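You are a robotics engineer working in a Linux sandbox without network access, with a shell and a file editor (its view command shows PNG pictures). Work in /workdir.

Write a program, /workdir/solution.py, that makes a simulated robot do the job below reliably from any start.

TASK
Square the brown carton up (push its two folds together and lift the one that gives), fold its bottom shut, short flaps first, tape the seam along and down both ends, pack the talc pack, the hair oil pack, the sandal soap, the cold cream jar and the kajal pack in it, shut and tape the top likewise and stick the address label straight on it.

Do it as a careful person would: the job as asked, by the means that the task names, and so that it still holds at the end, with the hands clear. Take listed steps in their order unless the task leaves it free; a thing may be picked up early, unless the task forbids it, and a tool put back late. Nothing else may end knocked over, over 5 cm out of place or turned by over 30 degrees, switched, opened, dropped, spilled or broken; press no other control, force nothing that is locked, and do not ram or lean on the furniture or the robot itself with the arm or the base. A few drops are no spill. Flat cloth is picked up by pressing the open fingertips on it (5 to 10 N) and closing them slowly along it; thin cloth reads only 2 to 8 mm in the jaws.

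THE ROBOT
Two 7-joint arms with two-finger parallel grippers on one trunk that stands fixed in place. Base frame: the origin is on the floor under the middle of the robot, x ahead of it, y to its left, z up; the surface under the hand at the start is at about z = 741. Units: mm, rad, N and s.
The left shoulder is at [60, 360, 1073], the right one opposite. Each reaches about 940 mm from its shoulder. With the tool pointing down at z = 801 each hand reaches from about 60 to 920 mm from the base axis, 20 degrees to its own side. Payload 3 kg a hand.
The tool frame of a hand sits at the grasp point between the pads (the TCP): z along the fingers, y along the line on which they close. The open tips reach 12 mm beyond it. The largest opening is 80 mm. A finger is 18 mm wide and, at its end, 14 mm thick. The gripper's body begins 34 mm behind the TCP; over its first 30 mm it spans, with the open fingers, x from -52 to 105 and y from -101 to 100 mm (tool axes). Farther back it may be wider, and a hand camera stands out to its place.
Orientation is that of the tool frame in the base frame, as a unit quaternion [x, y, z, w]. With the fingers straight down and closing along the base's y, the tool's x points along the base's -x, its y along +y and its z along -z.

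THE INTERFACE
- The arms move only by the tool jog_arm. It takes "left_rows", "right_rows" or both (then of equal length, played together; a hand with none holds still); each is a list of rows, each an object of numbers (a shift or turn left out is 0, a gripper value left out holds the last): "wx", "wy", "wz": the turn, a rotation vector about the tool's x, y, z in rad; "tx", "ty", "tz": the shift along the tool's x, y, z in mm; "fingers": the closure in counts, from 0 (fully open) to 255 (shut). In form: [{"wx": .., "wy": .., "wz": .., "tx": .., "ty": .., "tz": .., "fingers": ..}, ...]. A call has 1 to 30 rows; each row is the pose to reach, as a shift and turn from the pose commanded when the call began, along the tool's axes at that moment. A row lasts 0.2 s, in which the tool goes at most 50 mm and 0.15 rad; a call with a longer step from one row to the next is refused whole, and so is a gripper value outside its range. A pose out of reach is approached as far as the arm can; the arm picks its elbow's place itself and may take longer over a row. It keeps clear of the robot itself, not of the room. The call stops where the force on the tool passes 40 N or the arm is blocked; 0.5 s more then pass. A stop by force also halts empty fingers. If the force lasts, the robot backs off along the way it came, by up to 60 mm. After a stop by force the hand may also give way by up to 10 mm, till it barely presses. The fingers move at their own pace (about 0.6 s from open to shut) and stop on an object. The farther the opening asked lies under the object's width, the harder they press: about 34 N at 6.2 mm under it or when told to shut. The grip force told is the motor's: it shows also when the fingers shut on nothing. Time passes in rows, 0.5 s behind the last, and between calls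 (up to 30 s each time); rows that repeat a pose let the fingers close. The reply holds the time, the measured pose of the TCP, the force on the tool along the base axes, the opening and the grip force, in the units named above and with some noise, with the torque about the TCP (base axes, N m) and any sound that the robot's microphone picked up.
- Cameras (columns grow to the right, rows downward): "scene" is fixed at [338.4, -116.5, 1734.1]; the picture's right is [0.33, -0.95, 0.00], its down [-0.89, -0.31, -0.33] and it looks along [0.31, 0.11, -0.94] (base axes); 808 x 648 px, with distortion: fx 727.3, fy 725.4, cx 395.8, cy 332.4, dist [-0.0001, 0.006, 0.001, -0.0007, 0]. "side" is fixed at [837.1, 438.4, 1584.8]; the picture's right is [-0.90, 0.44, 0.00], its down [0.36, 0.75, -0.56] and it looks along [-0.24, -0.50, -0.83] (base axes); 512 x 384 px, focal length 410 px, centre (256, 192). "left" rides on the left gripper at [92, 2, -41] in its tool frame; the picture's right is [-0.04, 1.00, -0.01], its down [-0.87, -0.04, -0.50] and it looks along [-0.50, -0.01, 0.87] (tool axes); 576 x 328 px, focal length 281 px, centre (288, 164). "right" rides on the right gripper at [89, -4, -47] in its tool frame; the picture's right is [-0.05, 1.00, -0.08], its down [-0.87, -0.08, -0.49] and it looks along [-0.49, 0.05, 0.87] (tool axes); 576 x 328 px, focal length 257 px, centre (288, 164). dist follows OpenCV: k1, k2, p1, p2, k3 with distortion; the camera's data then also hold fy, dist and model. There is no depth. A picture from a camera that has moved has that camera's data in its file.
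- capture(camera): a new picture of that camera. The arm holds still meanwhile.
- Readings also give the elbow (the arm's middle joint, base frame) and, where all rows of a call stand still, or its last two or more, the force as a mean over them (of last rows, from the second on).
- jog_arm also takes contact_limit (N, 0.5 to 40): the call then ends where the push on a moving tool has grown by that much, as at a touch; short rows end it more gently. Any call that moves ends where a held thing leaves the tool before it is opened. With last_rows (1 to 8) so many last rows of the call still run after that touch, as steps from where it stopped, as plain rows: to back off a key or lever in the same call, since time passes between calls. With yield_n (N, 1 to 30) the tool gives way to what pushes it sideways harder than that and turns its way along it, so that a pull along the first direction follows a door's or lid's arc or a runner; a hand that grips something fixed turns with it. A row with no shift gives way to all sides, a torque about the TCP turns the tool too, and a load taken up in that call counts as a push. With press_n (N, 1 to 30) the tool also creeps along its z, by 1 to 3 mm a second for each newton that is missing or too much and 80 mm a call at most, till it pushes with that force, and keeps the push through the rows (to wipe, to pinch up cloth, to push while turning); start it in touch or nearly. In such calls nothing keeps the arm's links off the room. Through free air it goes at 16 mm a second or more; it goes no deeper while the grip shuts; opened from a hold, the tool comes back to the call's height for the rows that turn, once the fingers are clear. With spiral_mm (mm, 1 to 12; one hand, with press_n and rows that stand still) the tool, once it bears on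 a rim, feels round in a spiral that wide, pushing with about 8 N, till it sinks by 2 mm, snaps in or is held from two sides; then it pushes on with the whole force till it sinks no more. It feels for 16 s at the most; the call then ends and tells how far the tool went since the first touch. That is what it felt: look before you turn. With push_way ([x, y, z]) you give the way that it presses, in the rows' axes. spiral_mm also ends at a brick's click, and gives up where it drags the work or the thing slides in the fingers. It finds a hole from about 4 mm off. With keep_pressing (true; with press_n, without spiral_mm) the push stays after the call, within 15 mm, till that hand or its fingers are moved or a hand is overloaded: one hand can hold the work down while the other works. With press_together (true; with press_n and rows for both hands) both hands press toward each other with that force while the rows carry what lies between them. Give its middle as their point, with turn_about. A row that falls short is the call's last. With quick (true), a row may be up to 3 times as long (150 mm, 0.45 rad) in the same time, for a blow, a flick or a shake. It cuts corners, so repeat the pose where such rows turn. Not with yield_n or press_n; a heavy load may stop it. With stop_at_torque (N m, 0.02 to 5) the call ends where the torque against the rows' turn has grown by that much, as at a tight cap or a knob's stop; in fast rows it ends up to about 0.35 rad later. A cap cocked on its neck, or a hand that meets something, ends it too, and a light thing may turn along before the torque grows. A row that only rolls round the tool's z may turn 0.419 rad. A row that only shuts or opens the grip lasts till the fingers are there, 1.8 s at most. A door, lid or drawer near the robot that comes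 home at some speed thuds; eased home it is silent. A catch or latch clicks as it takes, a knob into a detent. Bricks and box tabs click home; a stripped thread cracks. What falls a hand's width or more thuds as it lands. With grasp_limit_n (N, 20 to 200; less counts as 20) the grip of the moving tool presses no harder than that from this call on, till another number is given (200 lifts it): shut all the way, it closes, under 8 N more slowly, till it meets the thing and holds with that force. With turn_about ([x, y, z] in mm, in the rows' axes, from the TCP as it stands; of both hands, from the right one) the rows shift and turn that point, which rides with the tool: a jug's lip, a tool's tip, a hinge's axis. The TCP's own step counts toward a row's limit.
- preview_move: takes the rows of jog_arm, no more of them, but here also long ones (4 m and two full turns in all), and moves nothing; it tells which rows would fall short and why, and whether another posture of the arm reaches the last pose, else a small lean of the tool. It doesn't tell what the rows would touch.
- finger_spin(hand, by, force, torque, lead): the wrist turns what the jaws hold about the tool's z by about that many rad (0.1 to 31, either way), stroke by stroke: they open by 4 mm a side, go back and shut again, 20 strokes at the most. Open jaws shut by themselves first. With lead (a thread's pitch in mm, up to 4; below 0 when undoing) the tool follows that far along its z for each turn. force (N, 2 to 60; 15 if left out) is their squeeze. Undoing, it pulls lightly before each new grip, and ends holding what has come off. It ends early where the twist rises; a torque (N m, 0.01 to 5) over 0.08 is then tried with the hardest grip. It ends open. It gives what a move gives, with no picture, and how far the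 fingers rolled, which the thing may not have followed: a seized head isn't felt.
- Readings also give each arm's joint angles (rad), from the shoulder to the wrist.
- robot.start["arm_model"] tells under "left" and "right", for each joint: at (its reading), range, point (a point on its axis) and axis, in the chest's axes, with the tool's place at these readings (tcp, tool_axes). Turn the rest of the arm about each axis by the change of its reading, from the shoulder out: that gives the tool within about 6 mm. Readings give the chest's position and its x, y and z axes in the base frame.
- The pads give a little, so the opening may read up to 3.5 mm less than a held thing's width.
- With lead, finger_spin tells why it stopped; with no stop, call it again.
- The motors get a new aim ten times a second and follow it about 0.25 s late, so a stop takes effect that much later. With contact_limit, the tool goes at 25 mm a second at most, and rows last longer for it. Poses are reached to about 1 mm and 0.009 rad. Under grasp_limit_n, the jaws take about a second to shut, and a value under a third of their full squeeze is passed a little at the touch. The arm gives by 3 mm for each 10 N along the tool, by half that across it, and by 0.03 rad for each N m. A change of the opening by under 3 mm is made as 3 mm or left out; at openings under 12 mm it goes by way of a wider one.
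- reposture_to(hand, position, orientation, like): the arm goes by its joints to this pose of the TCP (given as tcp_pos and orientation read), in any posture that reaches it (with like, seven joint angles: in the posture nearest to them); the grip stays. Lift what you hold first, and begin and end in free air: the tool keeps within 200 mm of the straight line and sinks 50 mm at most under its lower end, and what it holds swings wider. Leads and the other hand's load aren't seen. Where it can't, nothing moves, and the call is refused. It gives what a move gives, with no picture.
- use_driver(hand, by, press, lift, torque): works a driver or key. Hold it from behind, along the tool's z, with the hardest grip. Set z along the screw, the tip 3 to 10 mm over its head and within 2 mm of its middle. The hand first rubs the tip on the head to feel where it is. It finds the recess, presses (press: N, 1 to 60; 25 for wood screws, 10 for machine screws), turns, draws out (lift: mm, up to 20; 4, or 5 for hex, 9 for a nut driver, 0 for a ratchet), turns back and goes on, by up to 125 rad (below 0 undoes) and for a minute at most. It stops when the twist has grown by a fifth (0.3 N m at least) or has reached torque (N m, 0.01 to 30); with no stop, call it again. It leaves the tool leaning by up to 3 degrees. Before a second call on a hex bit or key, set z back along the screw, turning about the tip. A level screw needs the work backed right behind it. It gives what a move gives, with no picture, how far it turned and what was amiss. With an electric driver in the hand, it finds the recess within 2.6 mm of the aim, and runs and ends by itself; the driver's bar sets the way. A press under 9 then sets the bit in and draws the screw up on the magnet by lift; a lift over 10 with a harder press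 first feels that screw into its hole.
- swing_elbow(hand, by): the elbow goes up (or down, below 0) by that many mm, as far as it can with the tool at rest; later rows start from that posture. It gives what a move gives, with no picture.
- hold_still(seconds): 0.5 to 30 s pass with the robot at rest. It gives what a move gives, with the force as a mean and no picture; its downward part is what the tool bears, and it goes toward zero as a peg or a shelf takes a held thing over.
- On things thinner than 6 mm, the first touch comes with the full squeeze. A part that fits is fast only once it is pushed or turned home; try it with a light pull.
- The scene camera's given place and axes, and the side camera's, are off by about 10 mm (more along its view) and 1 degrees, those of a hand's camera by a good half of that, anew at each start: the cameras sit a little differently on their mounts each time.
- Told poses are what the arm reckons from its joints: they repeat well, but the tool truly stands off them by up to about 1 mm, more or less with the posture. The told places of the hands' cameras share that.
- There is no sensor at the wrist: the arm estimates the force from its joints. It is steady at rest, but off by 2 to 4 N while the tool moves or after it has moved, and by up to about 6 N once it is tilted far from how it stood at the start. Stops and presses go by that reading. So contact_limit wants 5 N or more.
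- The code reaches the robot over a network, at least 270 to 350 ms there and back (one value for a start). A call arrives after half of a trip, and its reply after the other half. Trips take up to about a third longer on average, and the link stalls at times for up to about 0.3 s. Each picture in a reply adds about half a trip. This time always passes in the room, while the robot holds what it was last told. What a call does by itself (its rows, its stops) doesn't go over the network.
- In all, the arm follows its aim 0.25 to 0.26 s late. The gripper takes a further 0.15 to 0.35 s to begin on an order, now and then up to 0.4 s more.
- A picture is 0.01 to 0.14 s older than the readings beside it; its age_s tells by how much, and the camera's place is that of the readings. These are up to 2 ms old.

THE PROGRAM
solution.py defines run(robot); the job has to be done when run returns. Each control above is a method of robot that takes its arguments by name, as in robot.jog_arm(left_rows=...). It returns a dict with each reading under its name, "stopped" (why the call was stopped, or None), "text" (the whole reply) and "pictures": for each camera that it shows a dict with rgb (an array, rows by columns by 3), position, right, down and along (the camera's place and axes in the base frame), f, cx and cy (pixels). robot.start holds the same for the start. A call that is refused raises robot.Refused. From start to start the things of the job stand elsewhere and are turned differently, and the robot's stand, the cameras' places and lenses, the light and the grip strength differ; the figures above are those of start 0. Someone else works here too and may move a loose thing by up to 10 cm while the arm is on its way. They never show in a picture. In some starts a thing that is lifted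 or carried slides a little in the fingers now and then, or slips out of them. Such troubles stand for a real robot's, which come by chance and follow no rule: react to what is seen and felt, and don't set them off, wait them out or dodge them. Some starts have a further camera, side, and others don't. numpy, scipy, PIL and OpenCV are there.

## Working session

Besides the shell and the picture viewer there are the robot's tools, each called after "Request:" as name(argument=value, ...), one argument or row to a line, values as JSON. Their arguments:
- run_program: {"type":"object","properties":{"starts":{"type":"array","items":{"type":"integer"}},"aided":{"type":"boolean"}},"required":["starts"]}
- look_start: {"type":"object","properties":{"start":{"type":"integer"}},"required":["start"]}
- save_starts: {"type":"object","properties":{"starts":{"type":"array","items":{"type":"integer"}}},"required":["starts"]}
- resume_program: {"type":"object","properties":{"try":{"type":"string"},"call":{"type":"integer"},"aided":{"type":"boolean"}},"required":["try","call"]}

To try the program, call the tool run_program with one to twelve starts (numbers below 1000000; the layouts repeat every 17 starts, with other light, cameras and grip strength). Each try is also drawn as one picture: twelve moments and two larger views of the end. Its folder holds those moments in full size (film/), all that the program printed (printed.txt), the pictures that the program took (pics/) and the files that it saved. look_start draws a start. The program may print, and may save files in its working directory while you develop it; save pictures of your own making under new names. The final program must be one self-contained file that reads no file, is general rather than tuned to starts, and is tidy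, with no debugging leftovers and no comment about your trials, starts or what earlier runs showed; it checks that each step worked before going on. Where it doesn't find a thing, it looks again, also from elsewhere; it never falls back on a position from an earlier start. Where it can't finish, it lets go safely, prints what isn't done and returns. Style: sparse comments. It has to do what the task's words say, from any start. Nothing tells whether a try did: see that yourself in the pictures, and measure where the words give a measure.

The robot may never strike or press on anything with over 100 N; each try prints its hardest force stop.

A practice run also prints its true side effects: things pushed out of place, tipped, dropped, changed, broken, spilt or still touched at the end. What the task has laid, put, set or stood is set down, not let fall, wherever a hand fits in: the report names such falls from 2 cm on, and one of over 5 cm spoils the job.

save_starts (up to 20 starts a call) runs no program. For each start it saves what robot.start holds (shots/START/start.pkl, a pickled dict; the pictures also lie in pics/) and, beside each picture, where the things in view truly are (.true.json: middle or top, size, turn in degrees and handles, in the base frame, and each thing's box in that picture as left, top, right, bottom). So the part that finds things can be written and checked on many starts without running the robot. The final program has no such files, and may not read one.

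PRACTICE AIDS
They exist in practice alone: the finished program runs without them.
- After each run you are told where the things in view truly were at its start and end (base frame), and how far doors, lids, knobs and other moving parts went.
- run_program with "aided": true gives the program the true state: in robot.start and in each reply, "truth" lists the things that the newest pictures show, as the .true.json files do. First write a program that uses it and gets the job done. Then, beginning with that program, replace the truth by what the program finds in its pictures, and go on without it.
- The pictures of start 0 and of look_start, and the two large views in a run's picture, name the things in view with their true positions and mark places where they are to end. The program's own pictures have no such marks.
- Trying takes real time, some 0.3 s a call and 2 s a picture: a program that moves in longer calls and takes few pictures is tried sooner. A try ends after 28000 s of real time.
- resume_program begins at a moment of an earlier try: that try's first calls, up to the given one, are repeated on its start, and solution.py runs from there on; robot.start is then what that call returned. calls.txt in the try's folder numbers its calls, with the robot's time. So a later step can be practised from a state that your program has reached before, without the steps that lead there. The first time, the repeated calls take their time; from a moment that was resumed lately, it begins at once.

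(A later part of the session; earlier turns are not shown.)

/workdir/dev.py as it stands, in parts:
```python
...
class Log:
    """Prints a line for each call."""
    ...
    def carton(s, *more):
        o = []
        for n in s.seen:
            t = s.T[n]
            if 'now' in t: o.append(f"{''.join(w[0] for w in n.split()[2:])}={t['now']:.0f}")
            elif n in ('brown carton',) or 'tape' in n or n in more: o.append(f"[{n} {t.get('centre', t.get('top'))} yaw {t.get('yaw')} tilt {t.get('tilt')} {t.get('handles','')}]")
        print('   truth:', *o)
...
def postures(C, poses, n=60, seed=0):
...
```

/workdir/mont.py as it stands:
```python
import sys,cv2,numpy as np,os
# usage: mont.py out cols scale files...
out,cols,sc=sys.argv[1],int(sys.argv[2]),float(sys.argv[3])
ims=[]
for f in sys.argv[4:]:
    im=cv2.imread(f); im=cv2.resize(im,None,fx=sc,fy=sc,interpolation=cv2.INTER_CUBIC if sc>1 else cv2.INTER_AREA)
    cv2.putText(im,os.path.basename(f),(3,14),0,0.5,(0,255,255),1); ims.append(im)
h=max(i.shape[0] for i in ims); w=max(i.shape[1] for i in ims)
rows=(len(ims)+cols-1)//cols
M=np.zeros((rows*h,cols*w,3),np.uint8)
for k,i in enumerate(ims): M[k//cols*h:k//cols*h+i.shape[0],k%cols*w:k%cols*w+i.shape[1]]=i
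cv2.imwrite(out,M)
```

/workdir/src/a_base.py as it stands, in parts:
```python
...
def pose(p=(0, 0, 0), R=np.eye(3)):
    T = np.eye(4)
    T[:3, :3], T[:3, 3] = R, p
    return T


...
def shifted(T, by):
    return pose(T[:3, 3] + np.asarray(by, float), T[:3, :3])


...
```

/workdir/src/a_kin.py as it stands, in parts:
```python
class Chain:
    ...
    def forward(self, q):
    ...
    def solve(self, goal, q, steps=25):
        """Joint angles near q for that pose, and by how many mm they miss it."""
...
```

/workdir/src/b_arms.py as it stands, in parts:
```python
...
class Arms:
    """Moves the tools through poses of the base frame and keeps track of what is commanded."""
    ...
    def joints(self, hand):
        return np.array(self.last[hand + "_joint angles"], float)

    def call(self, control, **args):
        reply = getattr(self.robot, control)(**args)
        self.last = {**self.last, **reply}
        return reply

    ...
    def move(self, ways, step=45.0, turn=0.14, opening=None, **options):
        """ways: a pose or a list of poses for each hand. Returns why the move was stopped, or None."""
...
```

Request:
run_program(
  starts=[14],
  aided=true,
)

```text
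start 14: the program crashed; ended at 17 s after 9 calls; force stops 0; side effects: parcel gun is still touched; picture: runs/015_start14/film.png
truly, at the start (base frame, mm): brown carton middle [717.0, -241.0, 734.0], turned -99.0 degrees; talc pack middle [871.0, -22.0, 749.0], turned 4.0 degrees; brown carton inside top [675.0, -234.0, 811.0], turned -99.0 degrees; hair oil pack middle [681.0, -21.0, 752.0], turned 75.0 degrees; sandal soap middle [763.0, -20.0, 747.0], turned -100.0 degrees; cold cream jar middle [623.0, 105.0, 750.0], turned -47.0 degrees; kajal pack middle [699.0, 149.0, 743.0], turned 87.0 degrees; address label middle [790.0, 111.0, 808.0], turned -88.0 degrees; brown carton back bottom flap middle [607.0, -375.0, 743.0], turned to 0.0 degrees (shut 90.0, open 0.0); brown carton right bottom flap middle [606.0, -410.0, 737.0], turned to -0.0 degrees (shut 90.0, open 0.0); brown carton front bottom flap middle [632.0, -227.0, 734.0], turned to 0.0 degrees (shut 90.0, open 0.0); brown carton back wall middle [693.0, -389.0, 743.0], turned to 178.0 degrees (shut 90.0, open 0.0); brown carton right wall middle [687.0, -423.0, 737.0], turned to 2.0 degrees (shut 90.0, open 0.0); brown carton left bottom flap middle [641.0, -193.0, 741.0], turned to 0.0 degrees (shut 90.0, open 0.0); label feeder middle [816.0, 112.0, 770.0], turned -88.0 degrees; brown carton left wall middle [723.0, -206.0, 741.0], turned to 2.0 degrees (shut 90.0, open 0.0)
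truly, at the end (base frame, mm): brown carton middle [717.0, -241.0, 734.0], turned -99.0 degrees; talc pack middle [871.0, -22.0, 749.0], turned 4.0 degrees; brown carton inside top [675.0, -234.0, 811.0], turned -99.0 degrees; hair oil pack middle [681.0, -21.0, 752.0], turned 75.0 degrees; sandal soap middle [763.0, -20.0, 747.0], turned -100.0 degrees; cold cream jar middle [623.0, 105.0, 750.0], turned -47.0 degrees; kajal pack middle [699.0, 149.0, 743.0], turned 87.0 degrees; address label middle [790.0, 111.0, 808.0], turned -88.0 degrees; red tape gun middle [756.0, -612.0, 961.0], turned 25.0 degrees; brown carton right wall middle [687.0, -423.0, 737.0], turned to 2.0 degrees (shut 90.0, open 0.0); brown carton right top flap middle [768.0, -437.0, 737.0], turned to -0.0 degrees (shut 90.0, open 0.0); label feeder middle [816.0, 112.0, 770.0], turned -88.0 degrees; brown carton right bottom flap middle [606.0, -410.0, 737.0], turned to -0.0 degrees (shut 90.0, open 0.0); brown carton back wall middle [693.0, -389.0, 743.0], turned to 178.0 degrees (shut 90.0, open 0.0); brown carton back top flap middle [778.0, -403.0, 743.0], turned to 0.0 degrees (shut 90.0, open 0.0); brown carton back bottom flap middle [607.0, -375.0, 743.0], turned to 0.0 degrees (shut 90.0, open 0.0)
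truly, parts that move: brown carton back bottom flap turns from 90 (shut) to 0 (open) degrees: 0 at the start, 0 to 0 on the way, 0 at the end; brown carton right bottom flap turns from 90 (shut) to 0 (open) degrees: -0 at the start, -0 to -0 on the way, -0 at the end; brown carton front bottom flap turns from 90 (shut) to 0 (open) degrees: 0 at the start, 0 to 0 on the way, 0 at the end; brown carton back wall turns from 90 (shut) to 0 (open) degrees: 178 at the start, 178 to 178 on the way, 178 at the end; brown carton right wall turns from 90 (shut) to 0 (open) degrees: 2 at the start, 2 to 2 on the way, 2 at the end; brown carton left bottom flap turns from 90 (shut) to 0 (open) degrees: 0 at the start, 0 to 0 on the way, 0 at the end; brown carton left wall turns from 90 (shut) to 0 (open) degrees: 2 at the start, 2 to 2 on the way, 2 at the end; brown carton right top flap turns from 90 (shut) to 0 (open) degrees: -0 at the start, -0 to -0 on the way, -0 at the end
  [1] 2.5 jog_arm  R [ 700.9 -651.   900.1] F[1.6 2.2 0.6] w79.9  
  [2] None capture right  
{'name': 'red tape gun', 'centre': [806.0, -663.0, 761.0], 'size': [307.0, 125.0, 58.0], 'yaw': 25.0, 'tilt': 0, 'foot_top_z': [732.0, 790.0], 'handles': [[728.0, -717.0, 761.0]]}
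  [3] 6.7 reposture_to  R [ 723.8 -719.1  895.5] F[ 2.5  3.5 -3.2] w79.9  
   posture 0.72 [-0.3  0.8 -0.3  1.5  1.2  0.8  1.3] got [-0.4  0.7 -0.3  1.5  1.2  0.8  1.3]
  [4] 8.4 jog_arm  R [ 723.6 -719.3  814.8] F[ 1.4  2.7 -3.3] w45.0  
  [5] 11.2 jog_arm  R [ 723.3 -719.3  765.6] F[ 1.1  2.4 -3.2] w45.0  
  [6] 13.2 jog_arm  R [ 723.1 -718.9  765.4] F[ 1.3  3.4 -2.1] w22.0  
39.0
  [7] 15.9 jog_arm  R [ 673.1 -668.9  964.6] F[ 2.7  2.8 -5.7] w22.0  
  [8] None capture right  
   truth: [brown carton [717.0, -241.0, 734.0] yaw -99.0 tilt 0 ] [red tape gun [756.0, -611.0, 961.0] yaw 25.0 tilt 0 [[678.0, -666.0, 960.0]]] rw=2 rtf=-0 rbf=-0 bw=178 btf=0 bbf=0
Traceback (most recent call last):
  File "solution.py", line 20, in run
    repo(A,'right',[gun(P(0,830),70),gun(P(0,755),70),gun(P(120,755),70),gun(P(120,755),126)])
    ~~~~^^^^^^^^^^^^^^^^^^^^^^^^^^^^^^^^^^^^^^^^^^^^^^^^^^^^^^^^^^^^^^^^^^^^^^^^^^^^^^^^^^^^^^
  File "/workdir/dev.py", line 80, in repo
    r=A.call('reposture_to',hand=h,position=T[:3,3].tolist(),orientation=Rotation.from_matrix(T[:3,:3]).as_quat().tolist(),like=o[0][1].tolist())
  File "/workdir/src/b_arms.py", line 28, in call
    reply = getattr(self.robot, control)(**args)
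  File "/workdir/dev.py", line 22, in g
    r = f(**k); s.n += 1; s.note(r)
Refused: it found no way there; nothing moved
```

```bash
cd /workdir && ls && cat solution.py && cat dev.py
```

```text
__pycache__
dev.py
exp
mont.py
pics
runs
shots
solution.py
src
start0
v
import sys; sys.path.insert(0,'/workdir')
from dev import *
def run(robot):
    robot = Log(robot, False); A = Arms(robot)
    def shot(*cs):
        for c in cs: A.call('capture', camera=c)
    A.move({'right':pose((700,-650,900),DOWN)}); shot('right')
    t = robot.T['red tape gun']; G = flat_pose(*t['handles'][0], t['yaw']); print(t)
    H = pose((-5,0,4), rot(EY,-40)@aim(-EZ,EX))
    repo(A,'right',[shifted(G@H,(0,0,130)),G@H])
    assert not A.move({'right': shifted(G@H,(0,0,50))}, opening=45)
    A.move({'right': G@H}, contact_limit=8)
    A.grip('right', 0); print(A.last['right_grip_force'])
    A.move({'right': shifted(A.cmd['right'],(-50,50,200))}, step=25); shot('right'); robot.carton()
    def gun(p,th,travel=rot(EZ,100)@EX):
        x = -np.cos(rad(th))*travel - np.sin(rad(th))*EZ
        z = np.cross(-EZ,-travel)
        return pose(p,np.column_stack([x,np.cross(z,x),z]))@pose((-234,32,0))@H
    P=lambda s,z:(665-0.1736*s,-440+.985*s,z)
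    repo(A,'right',[gun(P(0,830),70),gun(P(0,755),70),gun(P(120,755),70),gun(P(120,755),126)])
    A.move({'left':pose((680,-160,790),rot(EZ,35)@rot(EX,-35)@aim(-EZ,-EY))})
    A.move({'left':shifted(A.cmd['left'],(0,0,-40))},contact_limit=6)
    A.move({'left':shifted(A.cmd['left'],(0,0,-5))})
    A.move({'right':gun(P(0,770),70)},step=20)
    A.move({'right':gun(P(0,740),70)},contact_limit=5)
    z = (A.cmd['right']@inv(H)@pose((234,-32,0)))[2,3]; print('roller z',z); robot.carton()
    z-=3
    for x in (0,20,60,120):
        A.move({'right':gun(P(x,z),70 if x<50 else 85)},step=8); print(A.last['right_ft_torque'])
    robot.carton(); shot('side','left','scene')
    for th in (90,100,110,120,126):
        A.move({'right':[gun(P(120,z),th-5),gun(P(120,z),th)]},step=10); print(th,A.last['right_ft_torque'])
    shot('side','left')
    for dz in (10,30,60):
        A.move({'right':gun(P(120,z+dz),126)},step=8)
    robot.carton(); shot('side','left','scene')
import glob, time, pickle, os, json
for _f in sorted(glob.glob('/workdir/src/*.py')):
    exec(compile(open(_f).read(), _f, 'exec'))
np.set_printoptions(precision=1, suppress=True, linewidth=200)
STD = ('stops so far','taken','time_s','left_','right_','chest','left joints','right joints')
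def extra(r):
    return ' | '.join(l for l in r['text'].split('\n') if not l.startswith(STD)).replace('the force on the tool changed by as much as was asked; the commanded pose now lies on the row\'s line, as far along as the tool got','touch')
class Log:
    """Prints a line for each call."""
    def __init__(s, robot, quiet=False):
        s.r = robot; s.start = robot.start;
        if 'arm_model' not in s.start: s.start = {**s.start, 'arm_model': pickle.load(open('/workdir/shots/0/start.pkl','rb'))['arm_model']}
        if 'left_tcp_pos' not in s.start: s.start = {**s.start, **robot.hold_still(seconds=0.5)}
        s.Refused = robot.Refused; s.n = 0; s.T = {}; s.quiet = quiet
        s.note(robot.start)
    def note(s, r):
        s.seen = [t['name'] for t in r.get('truth') or []]
        for t in r.get('truth') or []: s.T[t['name']] = t
    def __getattr__(s, name):
        f = getattr(s.r, name)
        def g(**k):
            r = f(**k); s.n += 1; s.note(r)
            hs = [h for h in HANDS if h+'_rows' in k or k.get('hand') == h] or ([] if name == 'capture' else HANDS)
            if s.quiet and not extra(r): return r
            if name == 'preview_move': print(f'  [{s.n}] preview', r['text']); return r
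            print(f"  [{s.n}] {r.get('time_s')} {name} {k.get('camera','')}", *[f"{h[0].upper()} {np.array(r[h+'_tcp_pos'])} F{np.array(r[h+'_force'])} w{r[h+'_grip_width']}" for h in hs], 'STOP' if r['stopped'] else '', extra(r), flush=True)
            return r
        return g
    def wall(s):
        for n in s.seen:
            if n.endswith('wall'): return 180-s.T[n]['now'] if 'back' in n else s.T[n]['now']
    def carton(s, *more):
        o = []
        for n in s.seen:
            t = s.T[n]
            if 'now' in t: o.append(f"{''.join(w[0] for w in n.split()[2:])}={t['now']:.0f}")
            elif n in ('brown carton',) or 'tape' in n or n in more: o.append(f"[{n} {t.get('centre', t.get('top'))} yaw {t.get('yaw')} tilt {t.get('tilt')} {t.get('handles','')}]")
        print('   truth:', *o)
def load(png):
    d = json.load(open(png[:-4]+'.json')); d['rgb'] = cv2.imread(png)[..., ::-1]
    return View(d, png[:-4].split('_')[-1])
def save(name, rgb): cv2.imwrite(name, np.ascontiguousarray(rgb[..., ::-1]))
def planimg(v, F, x0, x1, y0, y1, s=3, g=20):
    """x to the right, y up"""
    im = np.ascontiguousarray(v.plan(F, np.arange(x0, x1, 1/s), np.arange(y1, y0, -1/s))[0].transpose(1,0,2))
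    for x in range(int(np.ceil(x0/g))*g, int(x1), g):
        cv2.putText(im, str(x), (int((x-x0)*s)-8, 10), 0, 0.33, (255,255,0), 1)
        for y in range(int(np.ceil(y0/g))*g, int(y1), g):
            cv2.circle(im, (int((x-x0)*s), int((y1-y)*s)), 1, (0,255,255), -1)
    for y in range(int(np.ceil(y0/g))*g, int(y1), g): cv2.putText(im, str(y), (0, int((y1-y)*s)+4), 0, 0.33, (255,255,0), 1)
    return im
def mount(robot, A, h):
    return inv(pose(robot.start[h+'_tcp_pos'], Rotation.from_quat(robot.start[h+'_orientation']).as_matrix())) @ View(robot.start['pictures'][h]).T
def campose(Tc, at, d, up, dist):
    z = unit(d); dn = -unit(np.array(up)-z*(z@np.array(up)))
    return pose(np.array(at) - z*dist, np.column_stack([np.cross(dn,z),dn,z])) @ inv(Tc)

class Fake:
    def __init__(s,i): s.start=pickle.load(open(f'/workdir/shots/{i}/start.pkl','rb'))
def truth0(i):
    T={}
    for f in glob.glob(f'/workdir/shots/{i}/pics/*.true.json'):
        for t in json.load(open(f))['things']: T[t['name']]=t
    return T
def postures(C, poses, n=60, seed=0):
    rng=np.random.default_rng(seed); out=[]
    for _ in range(n):
        q=rng.uniform(C.low*.7,C.high*.7); q[0]*=.6; q[2]*=.7
        q,m=C.solve(poses[0],q,60)
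        if m>1: continue
        for k in range(8): q,m=C.solve(poses[0],q)
        qe,room=C.follow(q,poses)
        out.append((room,q,qe,C.forward(q)[1][3],C.forward(qe)[1][3]))
    return sorted(out,key=lambda o:-o[0])
def repo(A,h,poses):
    o=[o for o in postures(A.chain[h],poses,40) if min(o[3][2],o[4][2])>1090]
    q0=A.joints(h)
    o.sort(key=lambda o:-min(o[0],.4)+.03*np.abs(o[1]-q0).sum())
    T=poses[0]
    r=A.call('reposture_to',hand=h,position=T[:3,3].tolist(),orientation=Rotation.from_matrix(T[:3,:3]).as_quat().tolist(),like=o[0][1].tolist())
    A.cmd[h]=T
    print('   posture',round(o[0][0],2),o[0][1],'got',A.joints(h))
```

```bash
cd /workdir && cat src/*.py
```

```text
import cv2
import numpy as np
from scipy import ndimage
from scipy.optimize import least_squares
from scipy.spatial.transform import Rotation

HANDS = ("left", "right")
EX, EY, EZ = np.eye(3)
rad, deg = np.radians, np.degrees


class Failed(Exception):
    pass


# ---------------------------------------------------------------- geometry

def unit(v):
    v = np.asarray(v, float)
    return v / np.linalg.norm(v)


def wrap(angle, period=360.0):
    return (angle + period / 2) % period - period / 2


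def heading(v):
    return deg(np.arctan2(v[1], v[0]))


def rot(axis, angle):
    return Rotation.from_rotvec(unit(axis) * rad(angle)).as_matrix()


def pose(p=(0, 0, 0), R=np.eye(3)):
    T = np.eye(4)
    T[:3, :3], T[:3, 3] = R, p
    return T


def inv(T):
    return pose(-T[:3, :3].T @ T[:3, 3], T[:3, :3].T)


def apply(T, points):
    return np.asarray(points, float) @ T[:3, :3].T + T[:3, 3]


def flat_pose(x, y, z, yaw):
    return pose((x, y, z), rot(EZ, yaw))


def shifted(T, by):
    return pose(T[:3, 3] + np.asarray(by, float), T[:3, :3])


def turn_about(point, axis, angle):
    R = rot(axis, angle)
    return pose(np.asarray(point, float) - R @ point, R)


def aim(z, x):
    """Tool axes with the fingers along z and the camera's side toward x."""
    z = unit(z)
    y = unit(np.cross(z, x))
    return np.column_stack([np.cross(y, z), y, z])


def rotvec(R):
    return Rotation.from_matrix(R).as_rotvec()


def gap(A, B):
    return np.linalg.norm(A[:3, 3] - B[:3, 3]), np.linalg.norm(rotvec(A[:3, :3].T @ B[:3, :3]))


def blend(A, B, s):
    turn = Rotation.from_rotvec(rotvec(A[:3, :3].T @ B[:3, :3]) * s).as_matrix()
    return pose(A[:3, 3] * (1 - s) + B[:3, 3] * s, A[:3, :3] @ turn)


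DOWN = aim(-EZ, -EX)


class Chain:
    """One arm's joints, to foresee what it can reach."""

    def __init__(self, model, chest):
        self.zero = np.array(model["at"])
        self.low, self.high = np.array(model["range"]).T
        self.points = apply(chest, model["point"])
        self.axes = np.array([chest[:3, :3] @ unit(a) for a in model["axis"]])
        self.skew = np.array([np.cross(np.eye(3), a) for a in self.axes])
        self.skew2 = self.skew @ self.skew
        self.tool = chest @ pose(model["tcp"], Rotation.from_matrix(np.array(model["tool_axes"]).T).as_matrix())
        self.shoulder = self.points[0]
        self.low[3] = max(self.low[3], 0.55)

    def forward(self, q):
        d = (q - self.zero)[:, None, None]
        turns = np.eye(3) + np.sin(d) * self.skew + (1 - np.cos(d)) * self.skew2
        R, p = np.eye(3), np.zeros(3)
        points, axes = np.empty((7, 3)), np.empty((7, 3))
        for i in range(7):
            points[i], axes[i] = R @ self.points[i] + p, R @ self.axes[i]
            R = R @ turns[i]
            p = points[i] - R @ self.points[i]
        return pose(p, R) @ self.tool, points, axes

    def solve(self, goal, q, steps=25):
        """Joint angles near q for that pose, and by how many mm they miss it."""
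        q = q.copy()
        for k in range(steps + 1):
            T, points, axes = self.forward(q)
            error = np.r_[(goal[:3, 3] - T[:3, 3]) / 300, cv2.Rodrigues(goal[:3, :3] @ T[:3, :3].T)[0][:, 0]]
            miss = 300 * np.linalg.norm(error)
            if k == steps or (miss < 0.5 and k >= 2):
                return q, miss
            J = np.vstack([np.cross(axes, T[:3, 3] - points).T / 300, axes.T])
            ease = 0.3 * (np.maximum(self.low + 0.5 - q, 0) - np.maximum(q - self.high + 0.5, 0)) * (k < steps - 8)
            for _ in range(2):
                back = J.T @ np.linalg.inv(J @ J.T + 0.002 * np.eye(6))
                dq = back @ error + ease - back @ (J @ ease)
                ended = ((q <= self.low) & (dq < 0)) | ((q >= self.high) & (dq > 0))
                if not ended.any():
                    break
                J[:, ended] = 0
            q = np.clip(q + dq / max(1.0, np.abs(dq).max() / 0.3), self.low, self.high)

    def follow(self, q, poses):
        """The posture at the end of the way, and the least room (rad) to a joint's end on it; below 0 if it fails."""
        room, here = 9.0, self.forward(q)[0]
        for goal in poses:
            d, a = gap(here, goal)
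            n = int(max(d / 80, a / 0.3)) + 1
            for i in range(n):
                q, miss = self.solve(blend(here, goal, (i + 1) / n), q)
                if miss > 1.5:
                    return q, -miss
                room = min(room, np.minimum(q - self.low, self.high - q).min())
            here = goal
        return q, room


# ---------------------------------------------------------------- arms

class Arms:
    """Moves the tools through poses of the base frame and keeps track of what is commanded."""

    def __init__(self, robot):
        self.robot = robot
        self.last = robot.start
        self.cmd = {h: self.measured(h) for h in HANDS}
        chest = pose(self.last["chest position"], np.array(self.last["chest axes"]).T)
        self.chain = {h: Chain(self.last["arm_model"][h], chest) for h in HANDS}

    def measured(self, hand):
        return pose(self.last[hand + "_tcp_pos"], Rotation.from_quat(self.last[hand + "_orientation"]).as_matrix())

    def force(self, hand):
        return np.array(self.last[hand + "_force"], float)

    def width(self, hand):
        return self.last[hand + "_grip_width"]

    def joints(self, hand):
        return np.array(self.last[hand + "_joint angles"], float)

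    def call(self, control, **args):
        reply = getattr(self.robot, control)(**args)
        self.last = {**self.last, **reply}
        return reply

    def rows(self, hand, poses, opening=None):
        rows = []
        for T in poses:
            D = inv(self.cmd[hand]) @ T
            row = dict(zip(("tx", "ty", "tz", "wx", "wy", "wz"), map(float, np.r_[D[:3, 3], rotvec(D[:3, :3])])))
            if opening is not None:
                row["fingers"] = int(round(255 * (1 - np.clip(opening, 0, 80) / 80)))
            rows.append(row)
        return rows

    def move(self, ways, step=45.0, turn=0.14, opening=None, **options):
        """ways: a pose or a list of poses for each hand. Returns why the move was stopped, or None."""
        ways = {h: [w] if isinstance(w, np.ndarray) else list(w) for h, w in ways.items()}
        legs = max(map(len, ways.values()))
        ways = {h: [self.cmd[h]] + w + w[-1:] * (legs - len(w)) for h, w in ways.items()}
        dense = {h: [] for h in ways}
        for k in range(legs):
            spans = [gap(w[k], w[k + 1]) for w in ways.values()]
            n = max(1, int(np.ceil(max(max(d / step, a / turn) for d, a in spans) - 1e-6)))
            for h, w in ways.items():
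                dense[h] += [blend(w[k], w[k + 1], (i + 1) / n) for i in range(n)]
        for k in range(0, len(next(iter(dense.values()))), 30):
            part = {h: d[k:k + 30] for h, d in dense.items()}
            reply = self.call("jog_arm", **{h + "_rows": self.rows(h, d, opening) for h, d in part.items()}, **options)
            why = reply["stopped"] or ("out of reach" if "out of reach" in reply["text"] else None)
            for h, d in part.items():
                self.cmd[h] = d[-1]
                if why or "press_n" in options:
                    self.resync(h)
            if why:
                return why
        return None

    def resync(self, hand):
        self.cmd[hand] = self.measured(hand)

    def grip(self, hands, opening, **options):
        hands = [hands] if isinstance(hands, str) else hands
        self.move({h: self.cmd[h] for h in hands}, opening=opening, **options)
        return self.width(hands[0])


# ---------------------------------------------------------------- cameras

class View:
    def __init__(self, picture, name=""):
        self.name = name
        self.rgb = np.ascontiguousarray(picture["rgb"], np.uint8)
        axes = np.column_stack([picture["right"], picture["down"], picture["along"]])
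        self.T = pose(picture["position"], Rotation.from_matrix(axes).as_matrix())
        self.f = np.array([picture["f"], picture.get("fy") or picture["f"]], float)
        self.c = np.array([picture["cx"], picture["cy"]], float) - 0.5
        dist = picture.get("dist")
        self.dist = np.zeros(5) if dist is None else np.r_[np.asarray(dist, float), np.zeros(5)][:5]
        self.size = self.rgb.shape[1::-1]

    def distort(self, xy):
        k1, k2, p1, p2, k3 = self.dist
        x, y = xy[..., 0], xy[..., 1]
        r2 = np.minimum(x * x + y * y, 3.0)
        k = 1 + r2 * (k1 + r2 * (k2 + r2 * k3))
        return np.stack([x * k + 2 * p1 * x * y + p2 * (r2 + 2 * x * x), y * k + p1 * (r2 + 2 * y * y) + 2 * p2 * x * y], -1)

    def project(self, points):
        q = apply(inv(self.T), points)
        xy = q[..., :2] / np.maximum(q[..., 2:], 1e-3)
        return np.clip((self.distort(xy) if self.dist.any() else xy) * self.f + self.c, -2e4, 2e4)

    def rays(self, pixels):
        seen = (np.asarray(pixels, float) - self.c) / self.f
        xy = seen
        for _ in range(6 if self.dist.any() else 0):
            xy = xy + seen - self.distort(xy)
        return np.concatenate([xy, np.ones_like(xy[..., :1])], -1) @ self.T[:3, :3].T

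    def at_height(self, pixels, z):
        d = self.rays(pixels)
        return self.T[:3, 3] + d * (z - self.T[2, 3]) / d[..., 2:]

    def inside(self, pixels, margin=0):
        return np.all((pixels >= margin) & (pixels <= np.array(self.size) - 1 - margin), -1)

    def plan(self, frame, xs, ys, image=None):
        """The picture as it falls on the xy plane of frame, indexed by x, then y."""
        grid = np.stack([*np.meshgrid(xs, ys, indexing="ij"), np.zeros((len(xs), len(ys)))], -1)
        pixels = self.project(apply(frame, grid)).astype(np.float32)
        return cv2.remap(self.rgb if image is None else image, pixels, None, cv2.INTER_LINEAR), self.inside(pixels)
```

View /workdir/start0/pics/000_scene.png

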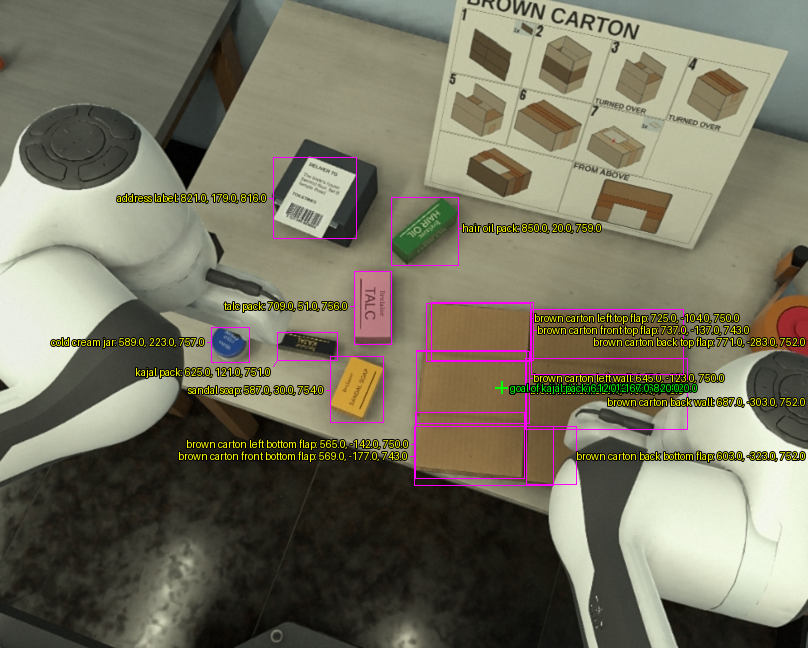

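```bash
cd /workdir && ls runs runs/015_start14 runs/015_start14/* v exp | head -150; cat runs/015_start14/calls.txt; cat runs/015_start14/printed.txt
```

```text
runs/015_start14/calls.txt
runs/015_start14/film.png
runs/015_start14/printed.txt
runs/015_start14/solution.py

exp:

runs:
002_start13
003_start13
004_start13
005_start13
006_start13
007_start13
008_start13
009_start13
010_start13
011_start13
012_start13
013_start13
014_start14
015_start14

runs/015_start14:
calls.txt
film
film.png
pics
printed.txt
solution.py

runs/015_start14/film:
00_0s.png
01_0s.png
02_7s.png
03_7s.png
04_7s.png
05_7s.png
06_13s.png
07_13s.png
08_13s.png
09_13s.png
10_17s.png
11_17s.png

runs/015_start14/pics:
000_left.json
000_left.png
000_right.json
000_right.png
000_scene.json
000_scene.png
000_side.json
000_side.png
002_right.json
002_right.png
010_right.json
010_right.png

v:
a.png
all.png
b.png
leaf.png
1 2.5 s jog_arm
2 2.8 s capture
3 6.7 s reposture_to
4 8.4 s jog_arm
5 11.2 s jog_arm
6 13.2 s jog_arm
7 15.9 s jog_arm
8 16.3 s capture
  [1] 2.5 jog_arm  R [ 700.9 -651.   900.1] F[1.6 2.2 0.6] w79.9  
  [2] None capture right  
{'name': 'red tape gun', 'centre': [806.0, -663.0, 761.0], 'size': [307.0, 125.0, 58.0], 'yaw': 25.0, 'tilt': 0, 'foot_top_z': [732.0, 790.0], 'handles': [[728.0, -717.0, 761.0]]}
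  [3] 6.7 reposture_to  R [ 723.8 -719.1  895.5] F[ 2.5  3.5 -3.2] w79.9  
   posture 0.72 [-0.3  0.8 -0.3  1.5  1.2  0.8  1.3] got [-0.4  0.7 -0.3  1.5  1.2  0.8  1.3]
  [4] 8.4 jog_arm  R [ 723.6 -719.3  814.8] F[ 1.4  2.7 -3.3] w45.0  
  [5] 11.2 jog_arm  R [ 723.3 -719.3  765.6] F[ 1.1  2.4 -3.2] w45.0  
  [6] 13.2 jog_arm  R [ 723.1 -718.9  765.4] F[ 1.3  3.4 -2.1] w22.0  
39.0
  [7] 15.9 jog_arm  R [ 673.1 -668.9  964.6] F[ 2.7  2.8 -5.7] w22.0  
  [8] None capture right  
   truth: [brown carton [717.0, -241.0, 734.0] yaw -99.0 tilt 0 ] [red tape gun [756.0, -611.0, 961.0] yaw 25.0 tilt 0 [[678.0, -666.0, 960.0]]] rw=2 rtf=-0 rbf=-0 bw=178 btf=0 bbf=0
Traceback (most recent call last):
  File "solution.py", line 20, in run
    repo(A,'right',[gun(P(0,830),70),gun(P(0,755),70),gun(P(120,755),70),gun(P(120,755),126)])
    ~~~~^^^^^^^^^^^^^^^^^^^^^^^^^^^^^^^^^^^^^^^^^^^^^^^^^^^^^^^^^^^^^^^^^^^^^^^^^^^^^^^^^^^^^^
  File "/workdir/dev.py", line 80, in repo
    r=A.call('reposture_to',hand=h,position=T[:3,3].tolist(),orientation=Rotation.from_matrix(T[:3,:3]).as_quat().tolist(),like=o[0][1].tolist())
  File "/workdir/src/b_arms.py", line 28, in call
    reply = getattr(self.robot, control)(**args)
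  File "/workdir/dev.py", line 22, in g
    r = f(**k); s.n += 1; s.note(r)
Refused: it found no way there; nothing moved
```

```bash
cd /workdir && cat >> dev.py <<'EOF'
def repo(A,h,poses,zmin=1090,n=40):
    C=A.chain[h]
    o=[o for o in postures(C,poses,n) if min(o[3][2],o[4][2])>zmin]
    q0=A.joints(h)
    o.sort(key=lambda o:-min(o[0],.4)+.03*np.abs(o[1]-q0).sum())
    goto_q(A,h,o[0][1],poses[0])
    print('   posture',round(o[0][0],2),o[0][1],'got',A.joints(h))
def goto_q(A,h,q1,T1,depth=0):
    C=A.chain[h]
    try:
        A.call('reposture_to',hand=h,position=T1[:3,3].tolist(),orientation=Rotation.from_matrix(T1[:3,:3]).as_quat().tolist(),like=q1.tolist())
        A.cmd[h]=T1
    except A.robot.Refused as e:
        print('   refused',depth,e)
        if depth>2: raise
        qm=(A.joints(h)+q1)/2
        Tm=C.forward(qm)[0]; print('   mid was at',Tm[:3,3])
        Tm[:3,3]=(A.cmd[h][:3,3]+T1[:3,3])/2+(0,0,40)
        qm,miss=C.solve(Tm,qm,40)
        goto_q(A,h,qm,C.forward(qm)[0],depth+1); goto_q(A,h,q1,T1,depth+1)
EOF
cat > solution.py <<'EOF'
import sys; sys.path.insert(0,'/workdir')
from dev import *
def run(robot):
    robot = Log(robot, False); A = Arms(robot)
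    def shot(*cs):
        for c in cs: A.call('capture', camera=c)
    H = pose((-5,0,4), rot(EY,-40)@aim(-EZ,EX))
    def gun(p,th,travel=rot(EZ,100)@EX):
        x = -np.cos(rad(th))*travel - np.sin(rad(th))*EZ
        z = np.cross(-EZ,-travel)
        return pose(p,np.column_stack([x,np.cross(z,x),z]))@pose((-234,32,0))@H
    P=lambda s,z:(665-0.1736*s,-440+.985*s,z)
    A.move({'right':shifted(A.cmd['right'],(-50,50,150))})
    repo(A,'right',[gun(P(0,880),70),gun(P(0,755),70),gun(P(120,755),70),gun(P(120,755),126)])
    shot('side')
    A.move({'left':pose((680,-160,790),rot(EZ,35)@rot(EX,-35)@aim(-EZ,-EY))})
    A.move({'left':shifted(A.cmd['left'],(0,0,-40))},contact_limit=6)
    A.move({'left':shifted(A.cmd['left'],(0,0,-5))})
    A.move({'right':gun(P(0,775),70)},step=20)
    shot('left')
    A.move({'right':gun(P(0,740),70)},contact_limit=5)
    z = (A.cmd['right']@inv(H)@pose((234,-32,0)))[2,3]; print('roller z',z); robot.carton()
    z-=3
    for x in (0,20,60,120):
        A.move({'right':gun(P(x,z),70 if x<50 else 85)},step=8); print(A.last['right_ft_torque'])
    robot.carton(); shot('side','left','scene')
    for th in (90,100,110,120,126):
        A.move({'right':[gun(P(120,z),th-5),gun(P(120,z),th)]},step=10); print(th,A.last['right_ft_torque'])
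    shot('side','left')
    for dz in (10,30,60):
        A.move({'right':gun(P(120,z+dz),126)},step=8)
    robot.carton(); shot('side','left','scene')
EOF
```

```text
(no output)
```

Request:
resume_program(
  try="015_start14",
  call=8,
  aided=true,
)

```text
start 14: the program ran to its end; ended at 63 s after 31 calls; force stops 0; side effects: parcel left bottom is still touched; parcel gun is still touched; picture: runs/016_start14/film.png
truly, at the start (base frame, mm): brown carton middle [717.0, -241.0, 734.0], turned -99.0 degrees; talc pack middle [871.0, -22.0, 749.0], turned 4.0 degrees; brown carton inside top [675.0, -234.0, 811.0], turned -99.0 degrees; hair oil pack middle [681.0, -21.0, 752.0], turned 75.0 degrees; sandal soap middle [763.0, -20.0, 747.0], turned -100.0 degrees; cold cream jar middle [623.0, 105.0, 750.0], turned -47.0 degrees; kajal pack middle [699.0, 149.0, 743.0], turned 87.0 degrees; address label middle [790.0, 111.0, 808.0], turned -88.0 degrees; brown carton back bottom flap middle [607.0, -375.0, 743.0], turned to 0.0 degrees (shut 90.0, open 0.0); brown carton right bottom flap middle [606.0, -410.0, 737.0], turned to -0.0 degrees (shut 90.0, open 0.0); brown carton front bottom flap middle [632.0, -227.0, 734.0], turned to 0.0 degrees (shut 90.0, open 0.0); brown carton back wall middle [693.0, -389.0, 743.0], turned to 178.0 degrees (shut 90.0, open 0.0); brown carton right wall middle [687.0, -423.0, 737.0], turned to 2.0 degrees (shut 90.0, open 0.0); brown carton left bottom flap middle [641.0, -193.0, 741.0], turned to 0.0 degrees (shut 90.0, open 0.0); label feeder middle [816.0, 112.0, 770.0], turned -88.0 degrees; brown carton left wall middle [723.0, -206.0, 741.0], turned to 2.0 degrees (shut 90.0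, open 0.0)
truly, at the end (base frame, mm): talc pack middle [871.0, -22.0, 749.0], turned 4.0 degrees; brown carton inside top [676.0, -234.0, 811.0], turned -99.0 degrees; hair oil pack middle [681.0, -21.0, 752.0], turned 75.0 degrees; sandal soap middle [763.0, -20.0, 747.0], turned -100.0 degrees; cold cream jar middle [623.0, 105.0, 750.0], turned -47.0 degrees; kajal pack middle [699.0, 149.0, 743.0], turned 87.0 degrees; address label middle [790.0, 111.0, 808.0], turned -88.0 degrees; brown carton left bottom flap middle [642.0, -193.0, 741.0], turned to 0.4 degrees (shut 90.0, open 0.0); brown carton left wall middle [723.0, -206.0, 741.0], turned to 2.0 degrees (shut 90.0, open 0.0); brown carton front bottom flap middle [632.0, -227.0, 734.0], turned to -0.0 degrees (shut 90.0, open 0.0); red tape gun middle [665.0, -441.0, 900.0], turned 101.0 degrees; brown carton left top flap middle [804.0, -220.0, 741.0], turned to 0.0 degrees (shut 90.0, open 0.0); brown carton front top flap middle [803.0, -255.0, 734.0], turned to 0.0 degrees (shut 90.0, open 0.0); brown carton back bottom flap middle [608.0, -375.0, 743.0], turned to 0.3 degrees (shut 90.0, open 0.0); brown carton back wall middle [693.0, -389.0, 743.0], turned to 178.0 degrees (shut 90.0, open 0.0); brown carton right wall middle [687.0, -424.0, 737.0], turned to 2.0 degrees (shut 90.0, open 0.0)
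truly, parts that move: brown carton back bottom flap turns from 90 (shut) to 0 (open) degrees: 0 at the start, 0 to 0.3 on the way, 0.3 at the end; brown carton right bottom flap turns from 90 (shut) to 0 (open) degrees: -0 at the start, -0 to -0 on the way, 0 at the end; brown carton front bottom flap turns from 90 (shut) to 0 (open) degrees: 0 at the start, 0 to 0 on the way, -0 at the end; brown carton back wall turns from 90 (shut) to 0 (open) degrees: 178 at the start, 178 to 178 on the way, 178 at the end; brown carton right wall turns from 90 (shut) to 0 (open) degrees: 2 at the start, 2 to 2 on the way, 2 at the end; brown carton left bottom flap turns from 90 (shut) to 0 (open) degrees: 0 at the start, 0 to 0.4 on the way, 0.4 at the end; brown carton left wall turns from 90 (shut) to 0 (open) degrees: 2 at the start, 2 to 2 on the way, 2 at the end; brown carton right top flap turns from 90 (shut) to 0 (open) degrees: -0 at the start, -0 to -0 on the way, -0 at the end
nothing moved
   mid was at [ 583.6 -428.  1367.8]
  [2] 23.0 reposture_to  R [ 637.7 -504.3 1154.6] F[ 2.1  3.4 -7.7] w22.0  
  [3] 26.2 reposture_to  R [ 652.1 -390.3 1115.2] F[ 0.3  3.3 -6.3] w22.0  
   posture 0.44 [-1.6 -1.2  1.3  2.3  1.9  0.9 -1.4] got [-1.6 -1.2  1.3  2.3  1.9  0.9 -1.4]
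  [4] None capture side  
  [5] 30.8 jog_arm  L [ 680.9 -158.8  790.5] F[-1.3  1.3  0.5] w79.9  
  [6] 33.3 jog_arm  L [ 680.2 -160.3  757.2] F[-0.6  1.2  1.3] w79.9 STOP stopped in row 1 (left hand): touch
  [7] 34.4 jog_arm  L [ 680.3 -160.5  756.7] F[0.4 2.  7.4] w79.9  
  [8] 36.5 jog_arm  R [ 652.1 -389.6 1009.4] F[ 1.6  3.4 -4.1] w22.0  
  [9] None capture left  
  [10] 38.8 jog_arm  R [ 651.3 -390.1  993.9] F[ 1.4  2.2 -3. ] w22.0 STOP stopped in row 1 (right hand): touch
roller z 758.6377323615768
   truth: lbf=0 lw=2 fbf=0 [red tape gun [664.0, -439.0, 907.0] yaw -80.0 tilt 90 [[655.0, -391.0, 989.0]]] ltf=0 ftf=0 bbf=0 bw=178 rbf=-0
  [11] 39.8 jog_arm  R [ 652.4 -388.9  993. ] F[1.6 2.6 0.4] w22.0  
[-0.16, -0.39, -0.59]
  [12] 41.3 jog_arm  R [ 648.4 -369.2  992.8] F[1.1 1.9 1.3] w22.0  
[-0.26, -0.57, -0.58]
  [13] 42.8 jog_arm  R [ 652.8 -390.9  999.5] F[2.9 2.9 4.4] w22.0  
[0.31, -0.22, -0.55]
  [14] 45.2 jog_arm  R [ 642.2 -332.8  999.5] F[2.7 3.  1.1] w22.0  
[0.08, -0.76, -0.56]
   truth: lbf=0 lw=2 fbf=0 [red tape gun [650.0, -358.0, 902.0] yaw -81.0 tilt 90 [[646.0, -333.0, 994.0]]] ltf=0 ftf=0 bbf=0 bw=178 rbf=0
  [15] None capture side  
  [16] None capture left  
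  [17] None capture scene  
  [18] 48.3 jog_arm  R [ 645.3 -352.6  997.1] F[2.7 3.  1.4] w22.0  
90 [0.18, -0.32, -0.55]
  [19] 50.4 jog_arm  R [ 653.4 -392.8  987.5] F[ 2.4  3.7 -0.5] w22.0  
100 [0.65, -0.51, -0.48]
  [20] 52.4 jog_arm  R [ 659.9 -431.5  970.4] F[ 1.9  3.2 -0.9] w22.0  
110 [0.49, -0.24, -0.44]
  [21] 54.4 jog_arm  R [ 666.4 -465.9  946.9] F[ 2.7  2.7 -3.9] w22.0  
120 [0.84, -0.3, -0.4]
  [22] 56.0 jog_arm  R [ 669.3 -484.9  930.5] F[ 2.5  3.7 -0.8] w22.0  
126 [0.78, -0.36, -0.4]
  [23] None capture side  
  [24] None capture left  
  [25] 58.3 jog_arm  R [ 670.3 -485.3  938.9] F[ 2.4  3.9 -5.9] w22.0  
  [26] 59.7 jog_arm  R [ 669.9 -485.9  959.9] F[ 2.9  4.  -7.9] w22.0  
  [27] 61.5 jog_arm  R [ 670.2 -485.4  990. ] F[ 2.4  2.7 -7.5] w22.0  
   truth: lbf=0 lw=2 fbf=-0 [red tape gun [665.0, -441.0, 900.0] yaw 101.0 tilt 90 [[673.0, -481.0, 985.0]]] ltf=0 ftf=0 bbf=0 bw=178 rw=2
  [28] None capture side  
  [29] None capture left  
  [30] None capture scene
```

```bash
cd /workdir && ls runs/016_start14/pics; P=runs/016_start14/pics; python mont.py v/a.png 2 1.3 $(ls $P/*left.png | tail -4)
```

```text
011_right.json
011_right.png
018_side.json
018_side.png
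024_left.json
024_left.png
032_side.json
032_side.png
033_left.json
033_left.png
034_scene.json
034_scene.png
041_side.json
041_side.png
042_left.json
042_left.png
047_side.json
047_side.png
048_left.json
048_left.png
049_scene.json
049_scene.png
```

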